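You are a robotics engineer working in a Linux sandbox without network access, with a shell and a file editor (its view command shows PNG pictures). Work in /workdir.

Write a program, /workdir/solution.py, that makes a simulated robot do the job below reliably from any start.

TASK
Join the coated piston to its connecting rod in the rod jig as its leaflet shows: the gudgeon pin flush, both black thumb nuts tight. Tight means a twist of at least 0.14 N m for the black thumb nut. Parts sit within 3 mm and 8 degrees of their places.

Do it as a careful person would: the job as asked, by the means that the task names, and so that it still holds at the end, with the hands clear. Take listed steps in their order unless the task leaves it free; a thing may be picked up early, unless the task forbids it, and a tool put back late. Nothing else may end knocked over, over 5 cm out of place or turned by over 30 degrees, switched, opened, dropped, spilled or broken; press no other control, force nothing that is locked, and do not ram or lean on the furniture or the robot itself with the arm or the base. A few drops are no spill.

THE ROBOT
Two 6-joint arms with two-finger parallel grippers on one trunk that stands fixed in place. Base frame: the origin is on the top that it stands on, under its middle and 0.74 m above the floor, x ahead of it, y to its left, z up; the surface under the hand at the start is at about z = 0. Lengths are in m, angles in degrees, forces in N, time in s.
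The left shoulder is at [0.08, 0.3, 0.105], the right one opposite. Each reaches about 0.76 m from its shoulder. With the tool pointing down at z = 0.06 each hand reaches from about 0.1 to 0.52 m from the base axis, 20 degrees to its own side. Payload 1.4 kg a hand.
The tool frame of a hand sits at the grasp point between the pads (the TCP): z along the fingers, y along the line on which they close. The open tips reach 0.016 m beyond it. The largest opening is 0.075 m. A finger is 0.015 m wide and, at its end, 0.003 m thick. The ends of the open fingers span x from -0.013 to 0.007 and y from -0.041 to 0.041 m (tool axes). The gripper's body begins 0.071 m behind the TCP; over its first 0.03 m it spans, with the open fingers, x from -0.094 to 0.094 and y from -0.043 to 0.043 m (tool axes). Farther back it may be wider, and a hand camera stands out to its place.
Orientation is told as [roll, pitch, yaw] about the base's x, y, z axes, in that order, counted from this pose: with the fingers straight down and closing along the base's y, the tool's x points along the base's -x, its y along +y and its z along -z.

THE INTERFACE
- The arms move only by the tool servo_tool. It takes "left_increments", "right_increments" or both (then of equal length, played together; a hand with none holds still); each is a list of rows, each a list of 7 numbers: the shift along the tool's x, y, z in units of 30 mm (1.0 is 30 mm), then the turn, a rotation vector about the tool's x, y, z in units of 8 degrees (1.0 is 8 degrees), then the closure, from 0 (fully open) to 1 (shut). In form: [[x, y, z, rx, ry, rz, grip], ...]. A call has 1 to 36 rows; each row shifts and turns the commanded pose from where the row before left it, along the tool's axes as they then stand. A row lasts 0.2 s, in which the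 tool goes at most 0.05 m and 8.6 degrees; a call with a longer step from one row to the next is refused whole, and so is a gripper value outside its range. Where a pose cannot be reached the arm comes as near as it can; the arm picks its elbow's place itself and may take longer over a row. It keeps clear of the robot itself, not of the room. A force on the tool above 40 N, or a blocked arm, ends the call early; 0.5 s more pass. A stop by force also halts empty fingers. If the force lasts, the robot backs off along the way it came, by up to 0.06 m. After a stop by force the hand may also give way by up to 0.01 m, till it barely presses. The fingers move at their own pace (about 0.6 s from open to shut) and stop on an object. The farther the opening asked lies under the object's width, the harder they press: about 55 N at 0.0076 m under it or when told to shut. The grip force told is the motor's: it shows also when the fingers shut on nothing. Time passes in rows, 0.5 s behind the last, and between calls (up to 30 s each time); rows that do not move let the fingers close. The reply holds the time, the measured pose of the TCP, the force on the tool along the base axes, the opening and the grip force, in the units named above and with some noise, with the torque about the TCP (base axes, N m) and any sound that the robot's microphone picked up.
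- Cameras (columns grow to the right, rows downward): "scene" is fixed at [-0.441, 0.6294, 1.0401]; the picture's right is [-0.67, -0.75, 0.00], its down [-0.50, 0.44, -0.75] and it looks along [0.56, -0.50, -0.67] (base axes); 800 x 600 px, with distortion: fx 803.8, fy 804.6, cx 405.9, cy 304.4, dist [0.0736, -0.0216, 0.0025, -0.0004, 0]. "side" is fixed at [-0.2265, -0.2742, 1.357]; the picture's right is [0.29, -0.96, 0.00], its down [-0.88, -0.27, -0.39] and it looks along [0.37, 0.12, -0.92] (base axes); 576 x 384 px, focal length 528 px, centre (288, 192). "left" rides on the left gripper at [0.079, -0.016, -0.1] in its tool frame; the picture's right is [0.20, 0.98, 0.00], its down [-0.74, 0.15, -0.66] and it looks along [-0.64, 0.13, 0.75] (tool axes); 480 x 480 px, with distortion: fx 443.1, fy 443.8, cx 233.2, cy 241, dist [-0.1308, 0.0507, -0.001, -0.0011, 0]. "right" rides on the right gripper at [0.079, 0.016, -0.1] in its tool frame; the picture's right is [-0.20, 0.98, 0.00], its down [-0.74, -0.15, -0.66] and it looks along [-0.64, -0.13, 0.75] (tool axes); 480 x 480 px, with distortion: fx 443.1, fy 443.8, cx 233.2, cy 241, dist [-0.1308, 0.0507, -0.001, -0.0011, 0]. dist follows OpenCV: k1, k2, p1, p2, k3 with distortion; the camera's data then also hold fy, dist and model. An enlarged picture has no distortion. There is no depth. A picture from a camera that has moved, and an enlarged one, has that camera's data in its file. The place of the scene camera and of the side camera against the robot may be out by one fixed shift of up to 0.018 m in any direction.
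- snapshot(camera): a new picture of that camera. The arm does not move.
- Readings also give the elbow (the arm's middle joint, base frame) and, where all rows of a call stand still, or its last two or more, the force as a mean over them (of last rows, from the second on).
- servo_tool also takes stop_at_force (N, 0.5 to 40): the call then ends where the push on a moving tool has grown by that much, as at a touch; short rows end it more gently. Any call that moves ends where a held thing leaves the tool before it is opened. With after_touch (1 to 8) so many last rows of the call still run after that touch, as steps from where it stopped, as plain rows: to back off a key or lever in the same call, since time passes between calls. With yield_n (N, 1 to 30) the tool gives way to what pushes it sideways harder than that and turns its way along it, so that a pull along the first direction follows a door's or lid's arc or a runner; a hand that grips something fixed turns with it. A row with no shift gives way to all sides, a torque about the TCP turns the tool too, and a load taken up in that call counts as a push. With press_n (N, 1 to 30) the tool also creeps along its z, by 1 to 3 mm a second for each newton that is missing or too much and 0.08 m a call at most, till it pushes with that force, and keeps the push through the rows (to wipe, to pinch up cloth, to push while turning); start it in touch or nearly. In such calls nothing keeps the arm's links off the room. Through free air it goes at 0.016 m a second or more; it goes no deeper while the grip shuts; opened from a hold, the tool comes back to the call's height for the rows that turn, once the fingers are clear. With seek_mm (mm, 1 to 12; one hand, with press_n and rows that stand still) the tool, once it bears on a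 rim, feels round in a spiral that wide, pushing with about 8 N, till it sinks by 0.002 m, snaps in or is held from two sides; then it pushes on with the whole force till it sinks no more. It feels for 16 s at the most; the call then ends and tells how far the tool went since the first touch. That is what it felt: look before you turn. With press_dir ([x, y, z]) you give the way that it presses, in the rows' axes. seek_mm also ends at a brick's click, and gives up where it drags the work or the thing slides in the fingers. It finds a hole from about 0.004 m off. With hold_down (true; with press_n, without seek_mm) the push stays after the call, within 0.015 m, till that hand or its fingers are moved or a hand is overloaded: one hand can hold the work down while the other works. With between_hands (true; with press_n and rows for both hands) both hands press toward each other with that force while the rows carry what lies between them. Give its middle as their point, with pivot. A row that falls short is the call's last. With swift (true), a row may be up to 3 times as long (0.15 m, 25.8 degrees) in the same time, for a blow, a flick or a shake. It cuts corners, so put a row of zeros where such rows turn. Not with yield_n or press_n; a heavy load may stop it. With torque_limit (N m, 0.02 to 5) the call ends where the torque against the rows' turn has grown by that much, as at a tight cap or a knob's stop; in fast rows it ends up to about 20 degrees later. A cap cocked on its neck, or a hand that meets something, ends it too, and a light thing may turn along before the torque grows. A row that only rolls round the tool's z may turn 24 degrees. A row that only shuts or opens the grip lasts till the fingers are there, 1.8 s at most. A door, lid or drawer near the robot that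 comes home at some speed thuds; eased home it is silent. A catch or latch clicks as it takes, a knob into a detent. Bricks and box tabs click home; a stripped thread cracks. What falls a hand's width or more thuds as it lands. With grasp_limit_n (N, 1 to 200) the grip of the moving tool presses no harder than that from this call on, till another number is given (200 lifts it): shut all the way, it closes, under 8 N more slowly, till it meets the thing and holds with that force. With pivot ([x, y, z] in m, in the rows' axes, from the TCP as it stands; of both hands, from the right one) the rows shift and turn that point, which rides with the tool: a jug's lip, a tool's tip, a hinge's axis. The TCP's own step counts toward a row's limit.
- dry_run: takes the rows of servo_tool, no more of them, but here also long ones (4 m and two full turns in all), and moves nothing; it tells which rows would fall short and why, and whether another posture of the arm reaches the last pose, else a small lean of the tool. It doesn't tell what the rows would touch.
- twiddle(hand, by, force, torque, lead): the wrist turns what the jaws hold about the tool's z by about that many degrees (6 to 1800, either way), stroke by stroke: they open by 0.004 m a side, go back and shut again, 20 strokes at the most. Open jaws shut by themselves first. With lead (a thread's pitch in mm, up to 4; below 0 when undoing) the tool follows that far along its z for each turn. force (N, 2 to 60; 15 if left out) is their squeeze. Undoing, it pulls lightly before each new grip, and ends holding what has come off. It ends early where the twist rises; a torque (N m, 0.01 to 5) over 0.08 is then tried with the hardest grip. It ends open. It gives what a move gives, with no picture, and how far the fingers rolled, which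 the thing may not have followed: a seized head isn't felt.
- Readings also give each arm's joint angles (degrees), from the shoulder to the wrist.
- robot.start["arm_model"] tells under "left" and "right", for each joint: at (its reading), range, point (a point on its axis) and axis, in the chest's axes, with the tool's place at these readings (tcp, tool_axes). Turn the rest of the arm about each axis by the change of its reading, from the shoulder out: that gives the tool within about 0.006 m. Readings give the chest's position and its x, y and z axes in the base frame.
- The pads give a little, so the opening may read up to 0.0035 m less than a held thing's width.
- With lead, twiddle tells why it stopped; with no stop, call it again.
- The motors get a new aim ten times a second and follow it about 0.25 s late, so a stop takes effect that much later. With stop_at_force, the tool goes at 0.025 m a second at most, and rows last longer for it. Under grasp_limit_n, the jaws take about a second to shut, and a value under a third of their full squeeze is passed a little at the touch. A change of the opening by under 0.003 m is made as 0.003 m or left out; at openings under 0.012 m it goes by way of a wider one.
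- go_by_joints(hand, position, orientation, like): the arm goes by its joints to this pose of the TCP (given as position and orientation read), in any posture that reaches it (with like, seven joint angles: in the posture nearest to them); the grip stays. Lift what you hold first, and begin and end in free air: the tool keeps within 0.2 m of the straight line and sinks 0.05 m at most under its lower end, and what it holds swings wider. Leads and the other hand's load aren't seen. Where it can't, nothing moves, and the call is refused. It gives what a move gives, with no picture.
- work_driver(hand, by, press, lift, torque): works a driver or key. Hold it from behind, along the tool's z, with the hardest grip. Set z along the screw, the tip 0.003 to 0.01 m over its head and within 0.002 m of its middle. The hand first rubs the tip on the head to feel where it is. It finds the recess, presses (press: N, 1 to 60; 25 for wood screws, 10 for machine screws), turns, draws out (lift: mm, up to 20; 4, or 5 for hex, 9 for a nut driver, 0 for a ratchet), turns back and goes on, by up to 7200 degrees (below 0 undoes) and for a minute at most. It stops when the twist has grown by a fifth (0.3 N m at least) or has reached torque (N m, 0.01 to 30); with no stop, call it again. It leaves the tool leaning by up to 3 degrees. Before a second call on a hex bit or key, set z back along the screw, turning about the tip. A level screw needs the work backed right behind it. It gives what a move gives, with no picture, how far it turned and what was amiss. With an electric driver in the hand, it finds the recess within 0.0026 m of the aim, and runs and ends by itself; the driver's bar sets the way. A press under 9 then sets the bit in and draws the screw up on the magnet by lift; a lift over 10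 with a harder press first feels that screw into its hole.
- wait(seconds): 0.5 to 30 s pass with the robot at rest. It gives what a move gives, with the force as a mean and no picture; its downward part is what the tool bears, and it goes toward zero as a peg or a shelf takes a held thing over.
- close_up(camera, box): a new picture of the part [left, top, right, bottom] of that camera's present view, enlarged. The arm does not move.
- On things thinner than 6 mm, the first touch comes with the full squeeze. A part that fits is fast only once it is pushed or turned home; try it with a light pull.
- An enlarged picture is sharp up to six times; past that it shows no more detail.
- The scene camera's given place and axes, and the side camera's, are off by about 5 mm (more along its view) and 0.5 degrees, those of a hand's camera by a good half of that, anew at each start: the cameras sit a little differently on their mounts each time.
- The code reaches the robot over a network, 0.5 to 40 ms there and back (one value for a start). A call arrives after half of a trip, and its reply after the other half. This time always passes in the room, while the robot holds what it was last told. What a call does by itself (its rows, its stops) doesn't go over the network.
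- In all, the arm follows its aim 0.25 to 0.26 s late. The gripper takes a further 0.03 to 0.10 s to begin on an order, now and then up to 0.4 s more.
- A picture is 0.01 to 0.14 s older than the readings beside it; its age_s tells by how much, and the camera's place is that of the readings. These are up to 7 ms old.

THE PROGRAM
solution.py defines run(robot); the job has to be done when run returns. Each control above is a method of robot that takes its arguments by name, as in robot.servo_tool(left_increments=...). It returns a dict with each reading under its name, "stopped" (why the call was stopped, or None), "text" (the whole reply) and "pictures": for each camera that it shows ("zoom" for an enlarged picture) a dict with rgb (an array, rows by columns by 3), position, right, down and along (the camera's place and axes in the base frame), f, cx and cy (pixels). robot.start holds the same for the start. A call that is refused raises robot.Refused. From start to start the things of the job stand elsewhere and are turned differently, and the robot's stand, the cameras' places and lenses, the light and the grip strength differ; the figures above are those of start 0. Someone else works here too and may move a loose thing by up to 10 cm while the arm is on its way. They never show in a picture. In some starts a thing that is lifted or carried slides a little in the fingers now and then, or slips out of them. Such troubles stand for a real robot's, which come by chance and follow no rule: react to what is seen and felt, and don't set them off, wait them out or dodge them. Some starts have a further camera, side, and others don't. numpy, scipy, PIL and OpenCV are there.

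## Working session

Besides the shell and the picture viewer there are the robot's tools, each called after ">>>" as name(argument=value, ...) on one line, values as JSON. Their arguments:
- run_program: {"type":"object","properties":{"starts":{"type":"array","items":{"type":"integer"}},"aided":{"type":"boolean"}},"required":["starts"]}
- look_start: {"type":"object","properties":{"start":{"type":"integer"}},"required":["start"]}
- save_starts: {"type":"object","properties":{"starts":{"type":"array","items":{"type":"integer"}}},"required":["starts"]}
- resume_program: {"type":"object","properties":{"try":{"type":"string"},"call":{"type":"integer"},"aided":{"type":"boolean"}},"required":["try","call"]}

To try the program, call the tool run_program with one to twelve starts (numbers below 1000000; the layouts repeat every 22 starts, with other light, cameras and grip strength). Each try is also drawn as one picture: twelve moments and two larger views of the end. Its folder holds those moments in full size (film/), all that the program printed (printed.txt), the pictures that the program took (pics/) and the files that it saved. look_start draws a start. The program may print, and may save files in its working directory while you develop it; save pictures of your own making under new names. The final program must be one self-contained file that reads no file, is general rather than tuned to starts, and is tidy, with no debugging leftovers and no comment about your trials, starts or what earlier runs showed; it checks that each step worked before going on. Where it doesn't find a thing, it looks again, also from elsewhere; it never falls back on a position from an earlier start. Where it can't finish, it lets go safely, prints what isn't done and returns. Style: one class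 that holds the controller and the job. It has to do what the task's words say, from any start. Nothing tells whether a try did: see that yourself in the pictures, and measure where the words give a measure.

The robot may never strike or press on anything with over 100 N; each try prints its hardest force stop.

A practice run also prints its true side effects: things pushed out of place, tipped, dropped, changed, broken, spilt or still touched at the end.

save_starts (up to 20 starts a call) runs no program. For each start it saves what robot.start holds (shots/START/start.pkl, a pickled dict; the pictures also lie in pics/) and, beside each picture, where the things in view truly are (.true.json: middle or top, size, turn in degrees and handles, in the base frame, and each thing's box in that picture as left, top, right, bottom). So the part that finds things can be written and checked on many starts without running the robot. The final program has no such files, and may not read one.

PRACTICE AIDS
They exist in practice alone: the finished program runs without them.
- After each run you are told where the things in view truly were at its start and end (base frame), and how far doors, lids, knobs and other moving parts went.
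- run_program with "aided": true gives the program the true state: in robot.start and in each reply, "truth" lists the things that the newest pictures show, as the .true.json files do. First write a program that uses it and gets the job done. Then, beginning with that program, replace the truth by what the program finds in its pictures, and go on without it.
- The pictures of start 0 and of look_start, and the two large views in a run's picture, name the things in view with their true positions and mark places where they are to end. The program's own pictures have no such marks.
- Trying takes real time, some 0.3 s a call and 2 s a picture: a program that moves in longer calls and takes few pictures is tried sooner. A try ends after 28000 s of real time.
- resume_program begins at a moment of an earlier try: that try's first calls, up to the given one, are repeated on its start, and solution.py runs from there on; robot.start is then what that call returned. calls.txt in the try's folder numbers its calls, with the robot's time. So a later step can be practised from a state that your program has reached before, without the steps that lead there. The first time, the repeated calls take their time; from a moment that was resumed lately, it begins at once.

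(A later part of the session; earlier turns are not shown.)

```bash
cd /workdir && cat src/b_things.py
```

```text
# ---------------------------------------------------------------- the things of the job

PLATE, CUP_FLOOR, BORE, ROD_LENGTH, CAP_BLOCK = 9.0, 2.25, 29.6, 74.0, 15.85
STUD, STUD_LENGTH = 28.25, 29.55


def jig_mesh():
    solids = [block(-75, 75, -60, 60, 0, PLATE), tube(29.65, 34.2, PLATE, PLATE + 3.15, sides=48)]
    for a in (1, -1):
        solids.append(block(a * 38.15, a * 49.2, -13.45, 13.45, PLATE, PLATE + 94.6))
        for b in (1, -1):
            lip = [(8.5, 76.9), (13.45, 76.9), (13.45, 95), (10.85, 95), (8.5, 90.9)]
            solids += [prism([(b * y, PLATE + z) for y, z in lip], a * 33.35, a * 38.15, 'x'),
                       tube(2, 4.95, PLATE, PLATE + 2, at=(a * 63.4, b * 48.3, 0), sides=16)]
    return mesh(*solids)


def piston_mesh():
    profile = [(0, 0), (26.05, 0), (26.05, 18.4), (26.05, 20.7), (26.05, 38.8), (26.05, 41.5), (26.05, 46.1), (24, 46.1),
               (21.2, 40.4), (21.2, 8), (0, 8)]
    points, faces = lathe(profile, sides=48)
    flat = np.isin(np.arange(len(points)) % len(profile), (3, 4))
    points[flat, 1] = np.clip(points[flat, 1], -24.05 * MM, 24.05 * MM)
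    solids = [(points, faces)] + [tube(25, 26.07, *groove, sides=48) for groove in ((6.45, 7.85), (11.3, 12.45), (15.6, 17.3))]
    for a in (1, -1):
        solids += [block(-12.8, 12.8, a * 8.3, a * 20, 8, 40.8), tube(0, 8.45, a * 8.25, a * 24.1, axis='y', at=(0, 0, BORE))]
    return mesh(*solids)


def rod_mesh():
    solids = [tube(8.65, 11.7, -7.7, 7.7, axis='y'), prism([(-5.8, 10), (5.8, 10), (11.1, 53), (-11.1, 53)], -1, 1),
              tube(16.8, 23.2, -7.9, 7.9, axis='y', at=(0, 0, ROD_LENGTH), arc=(180, 360))]
    for a in (1, -1):
        solids += [prism([(a * 6.8, 8.5), (a * 12.15, 53), (a * 9.15, 53), (a * 3.9, 9.5)], -5.7, 5.7),
                   block(a * 17.6, a * 37, -7.75, 7.75, ROD_LENGTH - 21.6, ROD_LENGTH - 0.05),
                   tube(0, 2.5, ROD_LENGTH - 1, ROD_LENGTH + STUD_LENGTH, at=(a * STUD, 0, 0), sides=16)]
    return mesh(*solids)


def cap_mesh():
    solids = [tube(17, 22.5, -7.95, 7.95, axis='y', arc=(0, 180))]
    for a in (1, -1):
        solids += [block(a * 20.7, a * 37.25, -7.8, 7.8, 0.05, CAP_BLOCK),
                   tube(0, 3.1, 1, CAP_BLOCK + 0.05, at=(a * STUD, 0, 0), sides=16)]
    return mesh(*solids)


def flanged(inner, outer, rim, inside, outside):
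    return [(inner, -outside), (rim, -outside), (rim, -inside), (outer, -inside),
            (outer, inside), (rim, inside), (rim, outside), (inner, outside)]


JIG = jig_mesh()
POSTS = mesh(block(33, 50, -14, 14, 0, 104), block(-50, -33, -14, 14, 0, 104))
SHAPES = dict(
    cup=mesh(lathe([(0, 0), (29.25, 0), (29.25, 13.85), (26.8, 13.85), (26.8, CUP_FLOOR), (0, CUP_FLOOR)], sides=48)),
    piston=piston_mesh(),
    rod=rod_mesh(),
    pin=mesh(lathe([(4.65, -24.5), (6.9, -24.5), (8.1, -23), (8.1, 23), (6.9, 24.5), (4.65, 24.5)], axis='y'), gloss=2.5),
    shell=mesh(lathe(flanged(13.9, 16.6, 19.7, 8.45, 10.5), axis='y', arc=(180, 360))),
    spool=mesh(lathe(flanged(0, 13.7, 16.2, 11.2, 15.4), axis='y')),
    cap=cap_mesh(),
    nut=mesh(lathe([(2.85, 0), (5.1, 0), (5.1, 8.75), (10.05, 8.75), (10.05, 18.7), (9.2, 19.8), (2.85, 19.8)])))

UPRIGHT, OVERTURNED, ON_FACE = np.eye(4), turned(EY, 180), turned(EX, 90)
FLAT, LEANING = np.array([0.01, 0.01, 0.01, 0.03, 0.03, 0.2]), np.array([0.01, 0.01, 0.01, 0.2, 0.2, 0.2])

# The turns that leave a part the same.
TWO_WAYS = np.array([UPRIGHT, turned(EZ, 180)])
ROUND_Z = np.array([turned(EZ, angle) for angle in range(0, 360, 15)])
ROUND_Y = np.array([way @ turned(EY, angle) for way in TWO_WAYS for angle in range(0, 360, 10)])

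# For each kind of part: its colour, its symmetry, the turns that it usually and rarely lies in, how flat it lies,
# its weight and the squeeze that it is held with (N), its play when in place, and where it can be held: a point (mm), the fingers' line and the width.
KINDS = dict(
    cup=Record(colour='red', alike=ROUND_Z, rests=[UPRIGHT], rare=[OVERTURNED], slack=FLAT, weight=0.1, squeeze=10,
               play=spread((0.3, 0.3, 0.2), (0.15, 0.15, 1)),
               grips=[((0, 0, 12), EY, 59)]),
    piston=Record(colour='grey', alike=TWO_WAYS, rests=[UPRIGHT], rare=[], slack=FLAT, weight=1.2, squeeze=30,
                  play=spread((0.8, 0.8, 0.3), (0.2, 0.2, 3)),
               grips=[((0, 0, 42), (x, 1, 0), 52) for x in (-0.6, 0, 0.6)]),
    rod=Record(colour='grey', alike=TWO_WAYS, rests=[ON_FACE], rare=[], slack=FLAT, weight=2.1, squeeze=50,
               play=spread((0.7, 0.9, 0.4), (1, 0.6, 1.5)),
               grips=[((0, 0, z), EX, 23) for z in (30, 36, 42)] + [((0, 0, 92), EX, 62)]),
    pin=Record(colour='white', alike=ROUND_Y, rests=[UPRIGHT], rare=[ON_FACE], slack=LEANING, weight=0.5, squeeze=40,
               play=spread((0.8, 1.5, 0.4), (0.6, 1, 2)),
               grips=[((0, 18, 0), EX, 16)]),
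    shell=Record(colour='copper', alike=TWO_WAYS, rests=[UPRIGHT, OVERTURNED], rare=[ON_FACE], slack=LEANING, weight=0.1, squeeze=14,
                 play=spread((0.6, 1.2, 0.5), (1.5, 3, 2)),
               grips=[((x, 0, z), EY, 21) for x, z in ((0, -18), (9, -15), (15.5, -7))]),
    spool=Record(colour='white', alike=ROUND_Y, rests=[UPRIGHT], rare=[ON_FACE], slack=LEANING, weight=0.3, squeeze=14,
                 play=spread((0.6, 1.3, 0.5), (1.5, 1, 2)),
               grips=[((0, 0, 0), EY, 31)]),
    cap=Record(colour='grey', alike=TWO_WAYS, rests=[UPRIGHT], rare=[ON_FACE], slack=FLAT, weight=1.1, squeeze=35,
               play=spread((0.7, 1.2, 0.5), (1.5, 0.8, 1.5)),
               grips=[((x, 0, z), EY, 16) for x, z in ((0, 21), (28, 11))]),
    nut=Record(colour='black', alike=ROUND_Z, rests=[UPRIGHT], rare=[OVERTURNED, ON_FACE], slack=LEANING, weight=0.1, squeeze=20,
               play=spread((0.8, 1.2, 0.7), (1.5, 1.5, 1)),
               grips=[((0, 0, 14), EY, 20)]))
PARTS = ('cup', 'piston', 'rod', 'shell', 'shell', 'spool', 'cap', 'pin', 'nut', 'nut')


def gate(mate, contact, lead, millimetres, degrees):
    return Record(mate=mate, contact=contact * MM, lead=lead * MM, fit=spread(millimetres, degrees))


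def step(name, kind, place, run, gates, drop=1, ways=(EZ,), back=BACK_OFF):
    return [Record(name=name, kind=kind, place=place, way=way, run=run * MM, drop=drop * MM, back=back,
                   gates=[Record(point=-each.lead * way @ place[:3, :3], **vars(each)) for each in gates]) for way in ways]


def above(height, aside=0):
    return frame((aside * MM, 0, height * MM))


# The leaflet's steps, each with its ways. A part's place is given in the jig's axes. It comes in along a way (the run,
# mm) and is let go the drop (mm) short of its place. At a gate, so many mm short of its place, it meets a close fit with
# a mate: there a point that leads it by so many mm has to be lined up within so many mm and degrees, in the jig's axes.
CUP_SEAT = PLATE + 0.4
SMALL_END = CUP_SEAT + CUP_FLOOR + BORE
BIG_END = SMALL_END + ROD_LENGTH
STUD_GATE = gate('rod', STUD_LENGTH - CAP_BLOCK, 0, (0.4, 0.4, 0.8), (2, 2, 6))
STEPS = [step('cup', 'cup', above(CUP_SEAT), 102, [gate('jig', 2.75, 0, (0.4, 0.4, 0.8), (0.8, 0.8, 6))], 0.3),
         step('piston', 'piston', above(CUP_SEAT + CUP_FLOOR), 100, [gate('cup', 11.6, 0, (0.5, 0.5, 0.8), 0.9)]),
         step('rod', 'rod', above(SMALL_END), 50,
              [gate('piston', 22.9, 11, (1.2, 0.4, 0.8), 1.1), gate('jig', 10.4, -52, (0.4, 0.7, 0.8), 0.8),
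               gate('piston', 3.3, 11, (1.5, 0.35, 0.8), (1.2, 1.5, 3))]),
         step('gudgeon pin', 'pin', above(SMALL_END), 65, [gate('piston', 48.6, 24.5, (0.6, 1, 0.6), (0.9, 6, 0.9))], 20, (EY, -EY)),
         step('lower shell', 'shell', above(BIG_END - 0.5), 56, [gate('rod', 10.9, 10, (1, 0.3, 0.8), (1, 1.5, 0.7))]),
         step('journal', 'spool', above(BIG_END - 1), 52, [gate('lower shell', 8.9, 0, (1, 0.35, 0.8), (0.9, 6, 0.9))]),
         step('upper shell', 'shell', above(BIG_END - 0.4) @ OVERTURNED, 38,
              [gate('journal', 8, 0, (1, 0.35, 0.8), (1, 1.5, 0.9))], 4),
         step('cap', 'cap', above(BIG_END), 42, [gate('rod', STUD_LENGTH, 0, (0.35, 0.35, 0.8), (0.8, 0.6, 0.5))], 4),
         step('near nut', 'nut', above(BIG_END + CAP_BLOCK, -STUD), 19, [STUD_GATE], 7, back=6 * MM),
         step('far nut', 'nut', above(BIG_END + CAP_BLOCK, STUD), 19, [STUD_GATE], 7, back=6 * MM)]
PUSH_GATE = Record(mate='piston', point=np.zeros(3), fit=spread((1, 0.4, 1), 3))
FLUSH, PUSH_OPENING = 0.8 * MM, 11.5 * MM
SHOVE, HARDEST_SHOVE = 2, 10
NUT_OPENING, THREAD_START, STROKES, TIGHT = 30 * MM, 5 * MM, 40, 0.2
ATTEMPTS = 6
HOVER, ENTERED = 1.5 * MM, 1.2 * MM
NUDGES = np.array([(0, 0, 0)] + [np.array(signs) * size for size in (1.5, 3)
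                                 for signs in ((1, 1, 1), (-1, -1, -1), (1, -1, -1), (-1, 1, 1))])


def on_table(shape, turn, spot=(0, 0), height=0.0):
    """The pose of a shape that lies in some turn with its middle over a spot."""
    middle = carry(turn, shape.middle)
    return frame((spot[0] - middle[0], spot[1] - middle[1], height - carry(turn, shape.points)[:, 2].min())) @ turn


def pinch_width(shape, tool):
    """The opening at which the fingers meet a shape, with 2 mm to spare round them."""
    x, y, z = carry(inverse(tool), cloud(shape, 2 * MM)).T
    depth, back, front = (np.array(FINGER)[::-1, :3] * MM).T
    inside = np.min([x - np.interp(z, depth, back), np.interp(z, depth, front) - x, depth[-1] - z], axis=0)
    return 2 * np.abs(y[inside > -2 * MM]).max() if z.min() > -0.055 else np.inf


@cache
def grasps(kind):
    """The ways to hold a kind of part: the tool's poses in its axes, the widths and how good each hold is."""
    found, tried = [], set()
    for (point, line, width), side in product(KINDS[kind].grips, (1, -1)):
        y = side * unit(np.array(line, float))
        level = frame(np.array(point) * MM, np.c_[np.cross(y, -EZ), y, -EZ])
        for tilt in range(0, 360, 5):
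            centred = level @ turned(EY, tilt)
            alike = [tuple(each.ravel()) for each in (KINDS[kind].alike @ centred).round(4)]
            if alike[0] in tried:
                continue
            tried.update(alike)
            for bite, back in product((2, 3.5, 5, 7, 11), (0, 3)):
                tool = centred @ frame((back * MM, 0, (bite - FINGER[0][0]) * MM))
                pinch = pinch_width(SHAPES[kind], tool)
                if pinch < (width + 3) * MM:
                    found.append((tool, pinch, np.interp(bite, (2, 5, 11), (2, 6, 7)) + 0.05 * back * (bite - 4)))
    return Record(**dict(zip(('tools', 'widths', 'merits'), map(np.array, zip(*found)))))


def nut_grasp(tilt):
    """The tool's pose in a nut's axes, with the fingers on all of its knurl and tilted about the line between them."""
    return frame((0, 0, 14 * MM), DOWN) @ turned(EY, tilt) @ frame((2 * MM, 0, (6 - FINGER[0][0]) * MM))


NUT_TILTS = np.arange(-25, 26, 5)
NUT_GRASPS = Record(tools=np.array([nut_grasp(tilt) for tilt in NUT_TILTS]), widths=np.full(len(NUT_TILTS), 20 * MM),
                    merits=6 - np.abs(NUT_TILTS) / 10)


@cache
def pushes():
    """The ways in which the fingertips can stand against the pin's end, astride its hole, in the form of grasps."""
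    tips, found = body_points(hand_bodies(np.eye(4), PUSH_OPENING)[:2], MM), []
    for slant, side in product(range(0, 75, 5), (90, -90)):
        tool = turned(EX, 90 + slant) @ turned(EZ, side)
        _, y, z = carry(tool, tips).T
        found.append((frame((0, 25 * MM - y.min(), -z[y < y.min() + 0.3 * MM].mean())) @ tool, PUSH_OPENING, 6 - slant / 30))
    return Record(**dict(zip(('tools', 'widths', 'merits'), map(np.array, zip(*found)))))


# What else stands on the bench: the leaflet and the tray, and in the jig's axes the trolley, the wall and other work.
LEAFLET = mesh(prism([(0, 0), (148, 260), (150, 260), (2, 0)], -208, 208))
TRAY_HEIGHT = 7
TRAY = mesh(block(-35.5, 35.5, -101.5, 101.5, 0, TRAY_HEIGHT))
FURNITURE = mesh(block(-400, 380, -600, -348, -20, 130), block(370, 380, -600, 750, 0, 600),
                 block(-130, 175, 345, 600, 0, 50), prism([(175, 0), (370, 0), (323, 260)], 350, 750))
LEAFLET_ZONE = mesh(prism([(175, 0), (370, 0), (323, 260)], -350, 350))
WORK_AREA = mesh(block(-280, 230, -345, 335, 0, 45))
```

```bash
cd /workdir && cat src/i_hands.py | head -300
```

```text
    # ------------------------------------------------------------ choosing a hold

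    def ease(self, hand, tools):
        """How readily an arm takes some poses: far from its joints' ends and with the fingers pointing down."""
        margins = self.margin(hand, backward(self.arms[hand].base, tools))
        return np.where(margins > 2, 0.2 * np.minimum(margins, 15) - np.arccos(-tools[..., 2, 2].clip(-1, 1)), -np.inf)

    def rate(self, hand, tools, stop, opening, obstacles, least=2 * MM):
        """How well a hand gets to each of some poses at a stop and away, either backing off or by the stop's move."""
        ways = [tools] + [way for share in (1, 0.5, 0.2) for way in (frame(share * stop.move) @ tools, backed(tools, share * stop.back))]
        ratings, room = self.ease(hand, np.array(ways)).min(0), np.full(len(tools), np.inf)
        for way in ways:
            left = np.isfinite(ratings) & (room > least)
            if left.any():
                joints = backward(self.arms[hand].base, way[left])
                room[left] = np.minimum(room[left], self.clearance(hand, joints, obstacles, opening, close=True))
        return np.where(room > least, ratings + np.minimum(0.65 * room / MM, 4), -np.inf)

    def best_hold(self, hand, part, holds, stops, obstacles, least):
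        """Of some holds on a part, the best with which a hand gets to each stop and away again, or None.

        A stop is a pose of the part, the move that it leaves by, how far the empty hand backs off and the fingers' gap
        to it there. Each hold is first rated as if nothing were in the way, and checked only when that puts it ahead."""
        alike = KINDS[part.kind].alike
        tools = np.array([stop.pose @ alike @ holds.tools[:, None] for stop in stops])
        ratings, checked = self.ease(hand, tools) + 4, np.zeros(tools.shape[:3], bool)
        while True:
            totals = holds.merits + ratings.max(2).sum(0)
            best = np.argmax(totals)
            if totals[best] <= least:
                return None
            turns = ratings[:, best].argmax(1)
            pending = [k for k, turn in enumerate(turns) if not checked[k, best, turn]]
            if not pending:
                return Record(hand=hand, part=part, stops=stops, rating=totals[best], width=holds.widths[best],
                              tools=alike[turns] @ holds.tools[best])
            k = pending[-1]
            hopes = holds.merits[:, None] + ratings[k] + np.delete(ratings, k, axis=0).max(2).sum(0)[:, None]
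            hopes[checked[k]] = -np.inf
            batch = np.argsort(-hopes, axis=None)[:100]
            batch = np.unravel_index(batch[hopes.flat[batch] > least - 1e-9], hopes.shape)
            opening = holds.widths[batch[0]].max() + 2 * stops[k].gap
            ratings[k][batch], checked[k][batch] = self.rate(hand, tools[k][batch], stops[k], opening, obstacles), True

    def surroundings(self, part):
        """For each hand, what it has to keep from while it handles a part and the other one is parked."""
        return {hand: self.obstacles(hand, 7 * MM, part, arm_bodies(other, self.arms[other].base, PARKED, WIDEST))
                for hand, other in OTHER.items()}

    def choose(self, part, holds, courses, surroundings):
        """The best hand and hold for a part, on the best of some courses of stops, or None."""
        best = None
        for hand, stops in product(HANDS, courses):
            best = self.best_hold(hand, part, holds, stops, surroundings[hand], best.rating if best else 0) or best
        return best

    def seat(self, step, gap=0.0, mate=None):
        """Where a step's part has to go, or a gap short of that, going by where one of its mates is."""
        mate = self.placed[mate or step.gates[-1].mate]
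        axes = mate.pose @ inverse(mate.place)
        if mate.kind not in ('piston', 'rod'):
            axes = frame(mate.pose[:3, 3] - carry(self.jig.pose, mate.place[:3, 3])) @ self.jig.pose
        return axes @ frame(step.way * gap) @ step.place

    def table_stop(self, pose):
        return Record(pose=pose, move=EZ * LIFT, back=BACK_OFF, gap=PICK_GAP)

    def jig_stop(self, step, gap):
        pose = self.seat(step, gap)
        return Record(pose=pose, move=self.seat(step, step.run)[:3, 3] - pose[:3, 3], back=step.back, gap=RELEASE_GAP, step=step)

    def plan(self, part, pose, ways, surroundings):
        """The best hand, hold and way to take a part from a pose to its place, or None."""
        holds = NUT_GRASPS if part.kind == 'nut' else grasps(part.kind)
        return self.choose(part, holds, [[self.table_stop(pose), self.jig_stop(step, step.drop)] for step in ways], surroundings)

    def free_poses(self, part, rests):
        """Poses in which a part could lie on a free spot of the table, the roomier and more central ones rather first."""
        cells = self.table_cells()
        bodies = [*self.room.values(), *self.trunk(), *self.things(part)]
        room = distance_field(body_points(bodies, 4 * MM), 0.1)(cells + 5 * MM * EZ) - part.shape.radius
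        merits = np.minimum(room, 0.04) - 0.2 * np.linalg.norm(cells - [0.26, -0.04, 0], axis=1)
        while (room > 0.012).any():
            spot = cells[np.argmax(np.where(room > 0.012, merits + self.rng.normal(0, 0.015, len(cells)), -np.inf))]
            yield on_table(part.shape, turned(EZ, self.rng.uniform(0, 360)) @ rests[self.rng.integers(len(rests))], spot)

    def plan_relay(self, part, ways):
        """A plan to put a part down where it can be taken to its place from; failing that, in another turn; or None."""
        kind, surroundings, options = KINDS[part.kind], self.surroundings(part), []
        for k, pose in enumerate(islice(self.free_poses(part, kind.rests + kind.rare), 120)):
            onward = self.plan(part, pose, ways, surroundings)
            if onward or (k > 80 and angle_between(pose[2, :3], part.pose[2, :3]) > 45):
                leg = self.choose(part, grasps(part.kind), [[self.table_stop(part.pose), self.table_stop(pose)]], surroundings)
                options += [(leg.rating + (2 * onward.rating if onward else 0), k, leg)] if leg else []
            if len(options) > 4:
                break
        return max(options)[2] if options else None

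    # ------------------------------------------------------------ taking a part and putting it down

    def go(self, hand, tool):
        joints = backward(self.arms[hand].base, tool)
        if self.margin(hand, joints) < -1 or not self.travel(hand, joints):
            raise Trouble('the %s hand found no way' % hand)

    def look_at(self, camera, part, others=()):
        middle = carry(part.pose, part.shape.middle)
        return self.look(camera, [*others, part], middle, 2 * part.shape.radius + 0.05)[-1]

    def pick(self, plan):
        """Takes a part as planned, watching it on the way in, and lifts it."""
        hand, part, grasp, arm = plan.hand, plan.part, plan.tools[0], self.arms[plan.hand]
        self.errand = plan
        self.park(OTHER[hand])
        self.set_grip(hand, plan.width + 2 * PICK_GAP)
        self.go(hand, backed(part.pose @ grasp, BACK_OFF))
        self.unsettle(part, [2, 2, 0], [0, 0, 3])
        for length in (BACK_OFF, 18 * MM, 0):
            goal = backed(part.pose @ grasp, length)
            if length < BACK_OFF:
                self.shift(hand, backed(goal, 3 * MM * (length == 0)))
                self.settle(hand, goal, goal[:3, 3], spread(1.0 if length == 0 else 2.0, 1.2), length > 0)
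            if not self.look_at(hand, part) and length:
                raise Trouble('the %s is not where it was' % part.kind)
        self.settle(hand, part.pose @ grasp, self.tool(hand)[:3, 3], spread(0.7, 0.8), False)
        self.set_grip(hand, 0, grasp_limit_n=KINDS[part.kind].squeeze)
        hold = inverse(self.tool(hand)) @ part.pose
        pinched = carry(hold, grasp[:3, 3])
        upright = rotation(np.cross(hold[:3, :3] @ grasp[:3, 1], EY))
        hold = frame(pinched * [1, 0, 1], upright) @ frame(-pinched) @ hold
        arm.load, arm.hold, arm.width, arm.misses = part, hold @ grasp @ inverse(plan.tools[1]), plan.width, 0
        self.note(self.readings)
        self.unsettle(part, [1.5, 0.7, 1.5], [1.5, 3, 1.5], self.tool(hand)[:3, :3], anew=True)
        self.check_grip(hand)
        self.shift(hand, frame(plan.stops[0].move) @ self.tool(hand))
        self.check_grip(hand)
        self.look_at(hand, part)

    def holds(self, hand):
        return -4.5 * MM < self.arms[hand].opening - self.arms[hand].width < 3 * MM

    def check_grip(self, hand):
        if not self.holds(hand):
            raise Trouble('the %s is not in the hand' % self.arms[hand].load.kind)

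    def check_hold(self, hand, step):
        """Checks that a part which has slid in the fingers can still be set in."""
        arm = self.arms[hand]
        if np.abs(pose_twist(arm.hold @ self.errand.tools[1]) / spread(5, 10)).max() > 1:
            obstacles, stop = self.surroundings(arm.load)[hand], self.jig_stop(step, step.drop)
            if self.rate(hand, self.aim(hand, step, step.drop)[None], stop, arm.width + 2 * RELEASE_GAP, obstacles, MM)[0] == -np.inf:
                raise Trouble('the %s has slid in the fingers' % arm.load.kind)

    def carry_to(self, hand, pose):
        """Takes the held part through the air to a pose; it may slide in the fingers on the way."""
        arm = self.arms[hand]
        self.go(hand, pose @ inverse(arm.hold))
        self.check_grip(hand)
        self.unsettle(arm.load, [1, 0.2, 1], [0.5, 2, 0.5], self.tool(hand)[:3, :3])
        self.look_at(hand, arm.load)

    def release(self, hand, back=BACK_OFF):
        """Lets go of the load and backs off."""
        arm, part = self.arms[hand], self.arms[hand].load
        self.set_grip(hand, max(arm.width, arm.opening) + 2 * RELEASE_GAP)
        arm.load = None
        self.unsettle(part, [1, 1, 2], 2, anew=True)
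        self.shift(hand, backed(self.tool(hand), back), 3 * MM, False)

    def put_down(self, hand, pose):
        arm, part = self.arms[hand], self.arms[hand].load
        self.carry_to(hand, frame(EZ * LIFT) @ pose)
        for height in (12 * MM, 4 * MM):
            self.shift(hand, frame(EZ * height) @ pose @ inverse(arm.hold))
        self.settle(hand, pose @ inverse(arm.hold), pose[:3, 3], spread((3, 3, 0.8), 1.5), False, 8)
        self.release(hand)
        self.unsettle(part, [4, 4, 0], [0, 0, 5])
        if not self.look_at(hand, part):
            raise Trouble('the %s did not stay where it was put' % part.kind)

    def lay_down(self, hand):
        """Puts the held part back where it lay, or else on any free spot that its hold allows."""
        arm, part, home = self.arms[hand], self.arms[hand].load, self.errand.stops[0].pose
        kind, obstacles = KINDS[part.kind], self.surroundings(part)[hand]
        spots = [islice(self.free_poses(part, rests), 60) for rests in (kind.rests, kind.rare + [frame(axes=part.pose[:3, :3])])]
        for pose in chain([home] * int(not self.in_jig(part, home)), *spots):
            poses = pose @ kind.alike
            ratings = self.rate(hand, poses @ inverse(arm.hold), self.table_stop(pose), arm.width + 2 * RELEASE_GAP, obstacles, MM)
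            if np.isfinite(ratings).any():
                return self.put_down(hand, poses[np.argmax(ratings)])
        raise Trouble('no spot was found for the %s' % part.kind)

    # ------------------------------------------------------------ bringing a part to its place

    def aim(self, hand, step, gap, mate=None):
        """The tool's pose that has the held part a gap short of its place."""
        return self.seat(step, gap, mate) @ inverse(self.arms[hand].hold)

    def gap(self, part, step, gate):
        """How far a part is short of its place."""
        seat = self.seat(step, 0, gate.mate)
        return (carry(part.pose, gate.point) - carry(seat, gate.point)) @ seat[:3, :3] @ step.place[:3, :3].T @ step.way

    def post_watcher(self, hand, tools, part, pose, gate):
        """Brings the other hand's camera to where it adds most to what is known of how a part stands to a gate.

        The part will be at a pose then and the hand at the first of some poses, all of which the camera keeps clear of."""
        arm, other = self.arms[hand], OTHER[hand]
        worker = [arm_bodies(hand, arm.base, joints, arm.opening) for joints in backward(arm.base, np.array([*tools, self.tool(hand)]))
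                  if np.isfinite(joints).all()]
        shown, mates = (part.shape, pose), [(each.shape, each.pose) for each in self.placed.values()]
        middle, point, scales = carry(pose, part.shape.middle), carry(pose, gate.point), self.scales(gate.fit)
        effects = self.thing_effects(part, point) - self.thing_effects(self.placed[gate.mate], point)
        known = np.linalg.inv(effects @ self.doubt @ effects.T + np.diag(0.2 * gate.fit ** 2))

        def cost(joints):
            view = imagined_view((forward(self.arms[other].base, joints) @ self.arms[other].mount)[:3, 3], middle,
                                 2 * part.shape.radius + 0.05)
            left = blur(view, [shown], worker[0] + mates, point) + blur(view, mates, worker[0] + [shown], point)
            return np.trace(scales @ np.linalg.inv(known + np.linalg.inv(left)) @ scales.T)

        options = self.viewpoints(other, middle, (0.19, 0.3), (0, 55), 8000, sum(worker, [shown]))[:120]
        return any(self.travel(other, joints) for joints in sorted(options, key=cost)[:4])

    def watch_gate(self, hand, step, gate):
        final = self.aim(hand, step, step.drop)
        tools = [self.aim(hand, step, gate.contact + HOVER), final, backed(final, step.back)]
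        self.post_watcher(hand, tools, self.arms[hand].load, self.seat(step, gate.contact + HOVER), gate)
        self.follow(hand, False)

    def watch(self, part, cameras=HANDS):
        """Sights a part and those that are in place; tells whether a camera found it, or None if none could show it."""
        others = [each for each in self.placed.values() if each is not self.jig and each is not part]
        found = [self.look_at(camera, part, others) for camera in cameras]
        return max((each for each in found if each is not None), default=None)

    def inspect(self, part, gate):
        """Sights a part in the jig with both hands, each from where it sees most."""
        for hand in HANDS:
            self.post_watcher(hand, [], part, part.pose, gate)
        return self.watch(part)

    def jostle_mates(self, kept=0.95):
        for mate in self.placed.values():
            if mate is not self.jig:
                self.jostle(mate, kept)

    def follow(self, hand, touching):
        """Sights the held part and its mates again; where they may have touched, all of them may have moved."""
        arm, part = self.arms[hand], self.arms[hand].load
        self.unsettle(part, np.array([0.1, 0.03, 0.1]) * (1 + 2 * touching), 0.15 + 0.3 * touching, self.tool(hand)[:3, :3])
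        if touching:
            self.jostle_mates()
        self.check_grip(hand)
        found = self.watch(part, [hand, OTHER[hand]])
        arm.misses = 0 if found else arm.misses + (found is not None)
        if arm.misses > 2:
            raise Trouble('the %s was lost from sight' % part.kind)

    def steer(self, hand, step, gate, gap, nudge=np.zeros(3)):
        """The tool's goal for a gap, nudged aside by some tolerances, and where the gate's point is now."""
        aside = self.jig.pose[:3, :3] @ (nudge * gate.fit[:3] * (step.way == 0))
        return frame(aside) @ self.aim(hand, step, gap, gate.mate), carry(self.arms[hand].load.pose, gate.point)

    def line_up(self, hand, step, gate, level, free, slack=1.0, nudge=np.zeros(3)):
        """Brings the held part to a level, its gap short of its place; tells whether the cameras then show it there."""
        arm, force = self.arms[hand], SHOVE
        loose = np.maximum(gate.fit, spread(1.2, 1.2)) if free else 2 * gate.fit
        for _ in range(25):
            gap = self.gap(arm.load, step, gate)
            if np.linalg.norm(self.error(hand, *self.steer(hand, step, gate, level, nudge), slack * gate.fit)) < 1.4:
                return True
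            if free and np.linalg.norm(self.error(hand, *self.steer(hand, step, gate, gap), loose)) > 2.5 and gap > level + 3 * MM:
                self.settle(hand, *self.steer(hand, step, gate, gap), loose)
            elif free and gap > level + 6 * MM:
                self.shift(hand, self.aim(hand, step, max(gap - 0.03, level + 0.3 * (gap - level)), gate.mate), 3 * MM)
            else:
                goal = max(level, gap - 4 * MM)
                tolerance, way = slack * gate.fit if goal == level else loose, -self.jig.pose[:3, :3] @ step.way
                if not self.advance(hand, *self.steer(hand, step, gate, goal, nudge), tolerance, free, way, force * (gap < gate.contact)):
                    force += SHOVE
            self.follow(hand, not free)
            if force > HARDEST_SHOVE:
                break
        return False

    def thread(self, hand, step, gate, free):
        """Lines the held part up at a gate and leads it through; where it lands on the rim, tries again a little aside."""
        arm, nudges = self.arms[hand], list(NUDGES)
        for _ in range(12):
            self.line_up(hand, step, gate, gate.contact + HOVER, free, nudge=nudges[0])
            if self.gap(arm.load, step, gate) > gate.contact + 3 * HOVER:
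                break
            self.settle(hand, *self.steer(hand, step, gate, gate.contact - 2 * ENTERED, nudges[0]), 1.4 * gate.fit, False, 6)
            self.follow(hand, True)
            gap = self.gap(arm.load, step, gate)
            if gap < gate.contact - ENTERED:
                return
            if np.linalg.norm(self.error(hand, *self.steer(hand, step, gate, gap, nudges[0]), gate.fit)) < 1.5:
```

```bash
cd /workdir && sed -n 301,530p src/i_hands.py
```

```text
                nudges.append(nudges.pop(0))
        raise Trouble('the %s did not go in' % step.name)

    def approach(self, hand, step, gate, free):
        """Brings the held part near a gate, and sights it there from two sides."""
        self.watch_gate(hand, step, gate)
        if self.gap(self.arms[hand].load, step, gate) > gate.contact + 4 * HOVER:
            self.line_up(hand, step, gate, gate.contact + 3 * HOVER, free, 2.5)
        self.watch_gate(hand, step, gate)
        self.check_hold(hand, step)

    def set_in(self, hand, step):
        """Leads the held part through its gates and lets it go."""
        part = self.arms[hand].load
        for gate in step.gates:
            self.approach(hand, step, gate, gate is step.gates[0])
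            self.thread(hand, step, gate, gate is step.gates[0])
        if not self.line_up(hand, step, gate, step.drop, False, 2):
            raise Trouble('the %s did not go home' % step.name)
        self.release(hand, step.back)
        self.jostle_mates(0.8)
        if step.way[2]:
            part.pose = frame(EZ * (THREAD_START * (part.kind == 'nut') - self.gap(part, step, gate))) @ part.pose

    def sits(self, part, step, gap=0.0):
        """Tells whether a part is in its place, or a gap short of it, as far as is known."""
        limits = np.where(step.gates[-1].fit > 5 * DEG, np.pi, spread(2, 4))
        return np.abs(self.scales(limits) @ gap_at(part.pose[:3, 3], part.pose, self.seat(step, gap))).max() < 1

    def confirm(self, part, step):
        """Checks that a part sits in its place; in doubt, from other sides too."""
        if not (self.watch(part) and self.sits(part, step)) and not (self.inspect(part, step.gates[-1]) and self.sits(part, step)):
            raise Trouble('the %s does not sit right' % step.name)
        part.place, self.placed[step.name] = step.place, part
        self.jostle(part, 0)
        self.watch(part)

    # ------------------------------------------------------------ the pin

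    def push(self, hand, part, step, stance, beyond):
        """Drives the pin before the fingertips, from a little behind it to a little beyond its place."""
        gap, force, way = self.gap(part, step, PUSH_GATE), SHOVE, -self.jig.pose[:3, :3] @ step.way
        for _ in range(20):
            self.watch(self.placed['piston'])
            tips = self.tool(hand) @ inverse(stance)
            level = (self.seat(step)[:3, 3] - tips[:3, 3]) @ way
            if level < PUSH_GATE.fit[1] - beyond or force > HARDEST_SHOVE:
                break
            free = level > gap + 6 * MM
            goal = self.seat(step, gap + 2 * MM if free else max(level - 4 * MM, -beyond))
            if not self.advance(hand, goal @ stance, tips[:3, 3], PUSH_GATE.fit * (1 + (level > 5 * MM)), free, way, force * (not free)):
                force += SHOVE
            gap = min(gap, (self.seat(step)[:3, 3] - (self.tool(hand) @ inverse(stance))[:3, 3]) @ way + beyond)
            part.pose = self.seat(step, gap)
            self.jostle_mates()

    def push_home(self, part, ways):
        """Pushes the pin in, from whichever side it stands out, till it is flush."""
        beyond, last = 0, None
        for _ in range(6):
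            if not (self.watch(part) or self.inspect(part, PUSH_GATE)):
                raise Trouble('the pin was lost from sight')
            gap, step = max(((self.gap(part, step, PUSH_GATE), step) for step in ways), key=lambda each: each[0])
            if gap < FLUSH:
                return
            beyond, last = min(beyond + gap, 2.5 * MM) if step is last else 0, step
            stop = self.jig_stop(step, 3 * MM)
            stop.move, stop.back, stop.gap = stop.move * (gap + 0.012) / step.run, 0, 0
            plan = self.choose(part, pushes(), [[stop]], self.surroundings(part))
            if not plan:
                break
            hand, tools = plan.hand, [self.seat(step, level) @ plan.tools[0] for level in (0, gap + 0.012)]
            self.park(OTHER[hand])
            self.go(hand, backed(tools[1], 0.02))
            self.set_grip(hand, PUSH_OPENING)
            self.shift(hand, tools[1])
            self.post_watcher(hand, tools, part, self.seat(step, 2 * MM), PUSH_GATE)
            self.push(hand, part, step, plan.tools[0], beyond)
            self.shift(hand, tools[1], 3 * MM, False)
            self.unsettle(part, [0.5, 1.5, 0.5], 1, self.jig.pose[:3, :3], anew=True)
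        raise Trouble('the pin could not be pushed flush')

    # ------------------------------------------------------------ the nuts

    def plan_stroke(self, part, step):
        """The hand with the longest stroke for a nut on its stud, and the tool's poses along it in the axes of the nut's seat."""
        options, rolls = [], np.array([turned(EZ, -angle) for angle in range(0, 360, 6)])
        for hand, obstacles in self.surroundings(part).items():
            for grasp, merit in zip(NUT_GRASPS.tools, NUT_GRASPS.merits):
                stop = Record(move=EZ * (THREAD_START + 3 * MM), back=0)
                free = np.isfinite(self.rate(hand, self.seat(step) @ rolls @ grasp, stop, NUT_OPENING, obstacles, MM))
                for first in np.flatnonzero(free & ~np.roll(free, 1)):
                    count = np.argmin(np.roll(free, -first))
                    options.append((count + 4 * merit, hand, np.roll(rolls, -first, axis=0)[1:count - 1] @ grasp))
        options = [option for option in options if len(option[2]) > 5]
        if not options:
            raise Trouble('the %s cannot be turned' % step.name)
        return max(options, key=lambda option: option[0])[1:]

    def turn_nut(self, hand, part, tools):
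        """Takes a nut, turns it through the tool's poses and lets go; tells whether it got tight on the way."""
        arm = self.arms[hand]
        self.set_grip(hand, 0, grasp_limit_n=KINDS['nut'].squeeze)
        if abs(arm.opening - 19 * MM) > 3 * MM:
            raise Trouble('the nut is not between the fingers')
        done = self.glide(hand, backward(arm.base, tools[1:]), False, torque_limit=TIGHT)
        stopped = self.readings['stopped']
        self.set_grip(hand, NUT_OPENING)
        return not done and 'torque' in str(stopped)

    def screw_down(self, part, step):
        """Turns a nut down its stud, stroke by stroke, till it is seated and tight."""
        hand, stroke = self.plan_stroke(part, step)
        arm, gate, lifted = self.arms[hand], step.gates[0], frame(EZ * 3 * MM)
        tools = self.seat(step, self.gap(part, step, gate)) @ stroke
        self.park(OTHER[hand])
        self.set_grip(hand, NUT_OPENING)
        self.go(hand, lifted @ tools[np.argmax(np.abs(tools[:, :3, 1] @ self.jig.pose[:3, 1]))])
        self.post_watcher(hand, tools[::3], part, part.pose, gate)
        for _ in range(STROKES):
            here = np.argmax(tools[:, :3, 0] @ self.tool(hand)[:3, 0])
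            self.glide(hand, backward(arm.base, np.r_[lifted @ tools[here:0:-1], tools[:1]]))
            self.jostle_mates()
            self.unsettle(part, [0.3, 0.3, 0.6], 0.5)
            self.watch(part)
            gap = self.gap(part, step, gate)
            if not self.entered(part, step):
                break
            tools = self.seat(step, gap) @ stroke
            self.settle(hand, tools[0], carry(self.seat(step, gap), part.shape.middle), spread(1.2, 1.5), False, 8)
            if self.turn_nut(hand, part, tools) and gap < 1.5 * MM:
                return self.shift(hand, lifted @ self.tool(hand), 3 * MM, False)
        raise Trouble('the %s did not get tight' % step.name)

    # ------------------------------------------------------------ the steps

    def loose(self, kind):
        return [part for part in self.parts if part.kind == kind and part.place is None and part.pose is not None]

    def fetch(self, ways):
        """Takes a part for a step in a hold that it can be set in with, by way of the table where it has to."""
        for _ in range(4):
            parts = self.loose(ways[0].kind)
            plans = list(filter(None, [self.plan(part, part.pose, ways, self.surroundings(part)) for part in parts]))
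            direct, plans = bool(plans), plans or list(filter(None, [self.plan_relay(part, ways) for part in parts]))
            if not plans:
                break
            plan = max(plans, key=lambda each: each.rating + 100 * self.in_jig(each.part))
            self.pick(plan)
            if direct:
                return plan
            self.put_down(plan.hand, plan.stops[1].pose)
        raise Trouble('no way was found to take the %s' % ways[0].name)

    def in_jig(self, part, pose=None):
        x, y, z = carry(inverse(self.jig.pose) @ (part.pose if pose is None else pose), part.shape.middle)
        return abs(x) < 0.045 and abs(y) < 0.03 + 0.05 * (z > 0.035)

    def entered(self, part, step):
        """Tells whether a part is in its place, or, if it is the pin or a nut, on its way there."""
        gap = self.gap(part, step, step.gates[-1])
        if part.kind == 'nut':
            return gap < STUD_GATE.contact and np.linalg.norm(part.pose[:3, 3] - self.seat(step, max(gap, 0))[:3, 3]) < 4 * MM
        return self.sits(part, step, np.clip(gap, 0, step.drop + 12 * MM) * (part.kind == 'pin'))

    def attempt(self, ways):
        begun = [(part, step) for part, step in product(self.loose(ways[0].kind), ways) if self.entered(part, step)]
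        if begun:
            part, step = begun[0]
        else:
            plan = self.fetch(ways)
            part, step = plan.part, plan.stops[1].step
            self.carry_to(plan.hand, self.seat(step, step.run))
            self.set_in(plan.hand, step)
        if part.kind == 'pin':
            self.push_home(part, ways)
        if part.kind == 'nut':
            self.screw_down(part, step)
        self.confirm(part, step)

    def empty_hands(self):
        """Puts back what a hand still holds, and parks both."""
        for hand, arm in self.arms.items():
            if arm.load and self.holds(hand):
                step = getattr(self.errand.stops[1], 'step', None)
                if step and self.in_jig(arm.load):
                    self.shift(hand, frame(self.seat(step, step.run)[:3, 3] - self.seat(step, self.gap(arm.load, step, step.gates[-1]))[:3, 3])
                               @ self.tool(hand), 3 * MM, False)
                self.lay_down(hand)
            elif arm.load:
                self.release(hand)
            elif not self.park(hand):
                self.shift(hand, backed(self.tool(hand), BACK_OFF), 3 * MM, False)
        for hand in HANDS:
            self.park(hand)

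    def regroup(self, ways):
        """After a mishap: empties the hands and finds the part that was being handled anew."""
        self.empty_hands()
        part, spot = self.errand and self.errand.part, None
        if part and part.place is None and part.pose is not None:
            spot = part.pose[:3, 3]
            for guess in [part.pose, self.seat(ways[0])] * int(self.in_jig(part)):
                part.pose = guess
                self.unsettle(part, 2, 3, anew=True)
                if self.inspect(part, ways[0].gates[-1]):
                    break
            else:
                part.pose = None
        self.errand = None
        for hand in HANDS:
            self.park(hand)
        self.recover(spot)

    def do(self, ways):
        """Carries out a step, starting afresh where something goes wrong; tells whether it is done."""
        for attempt in range(ATTEMPTS):
            try:
                if attempt:
                    self.regroup(ways)
                self.attempt(ways)
                return True
            except (Trouble, self.robot.Refused) as trouble:
                print('At the %s: %s.' % (ways[0].name, trouble))
        return False
```

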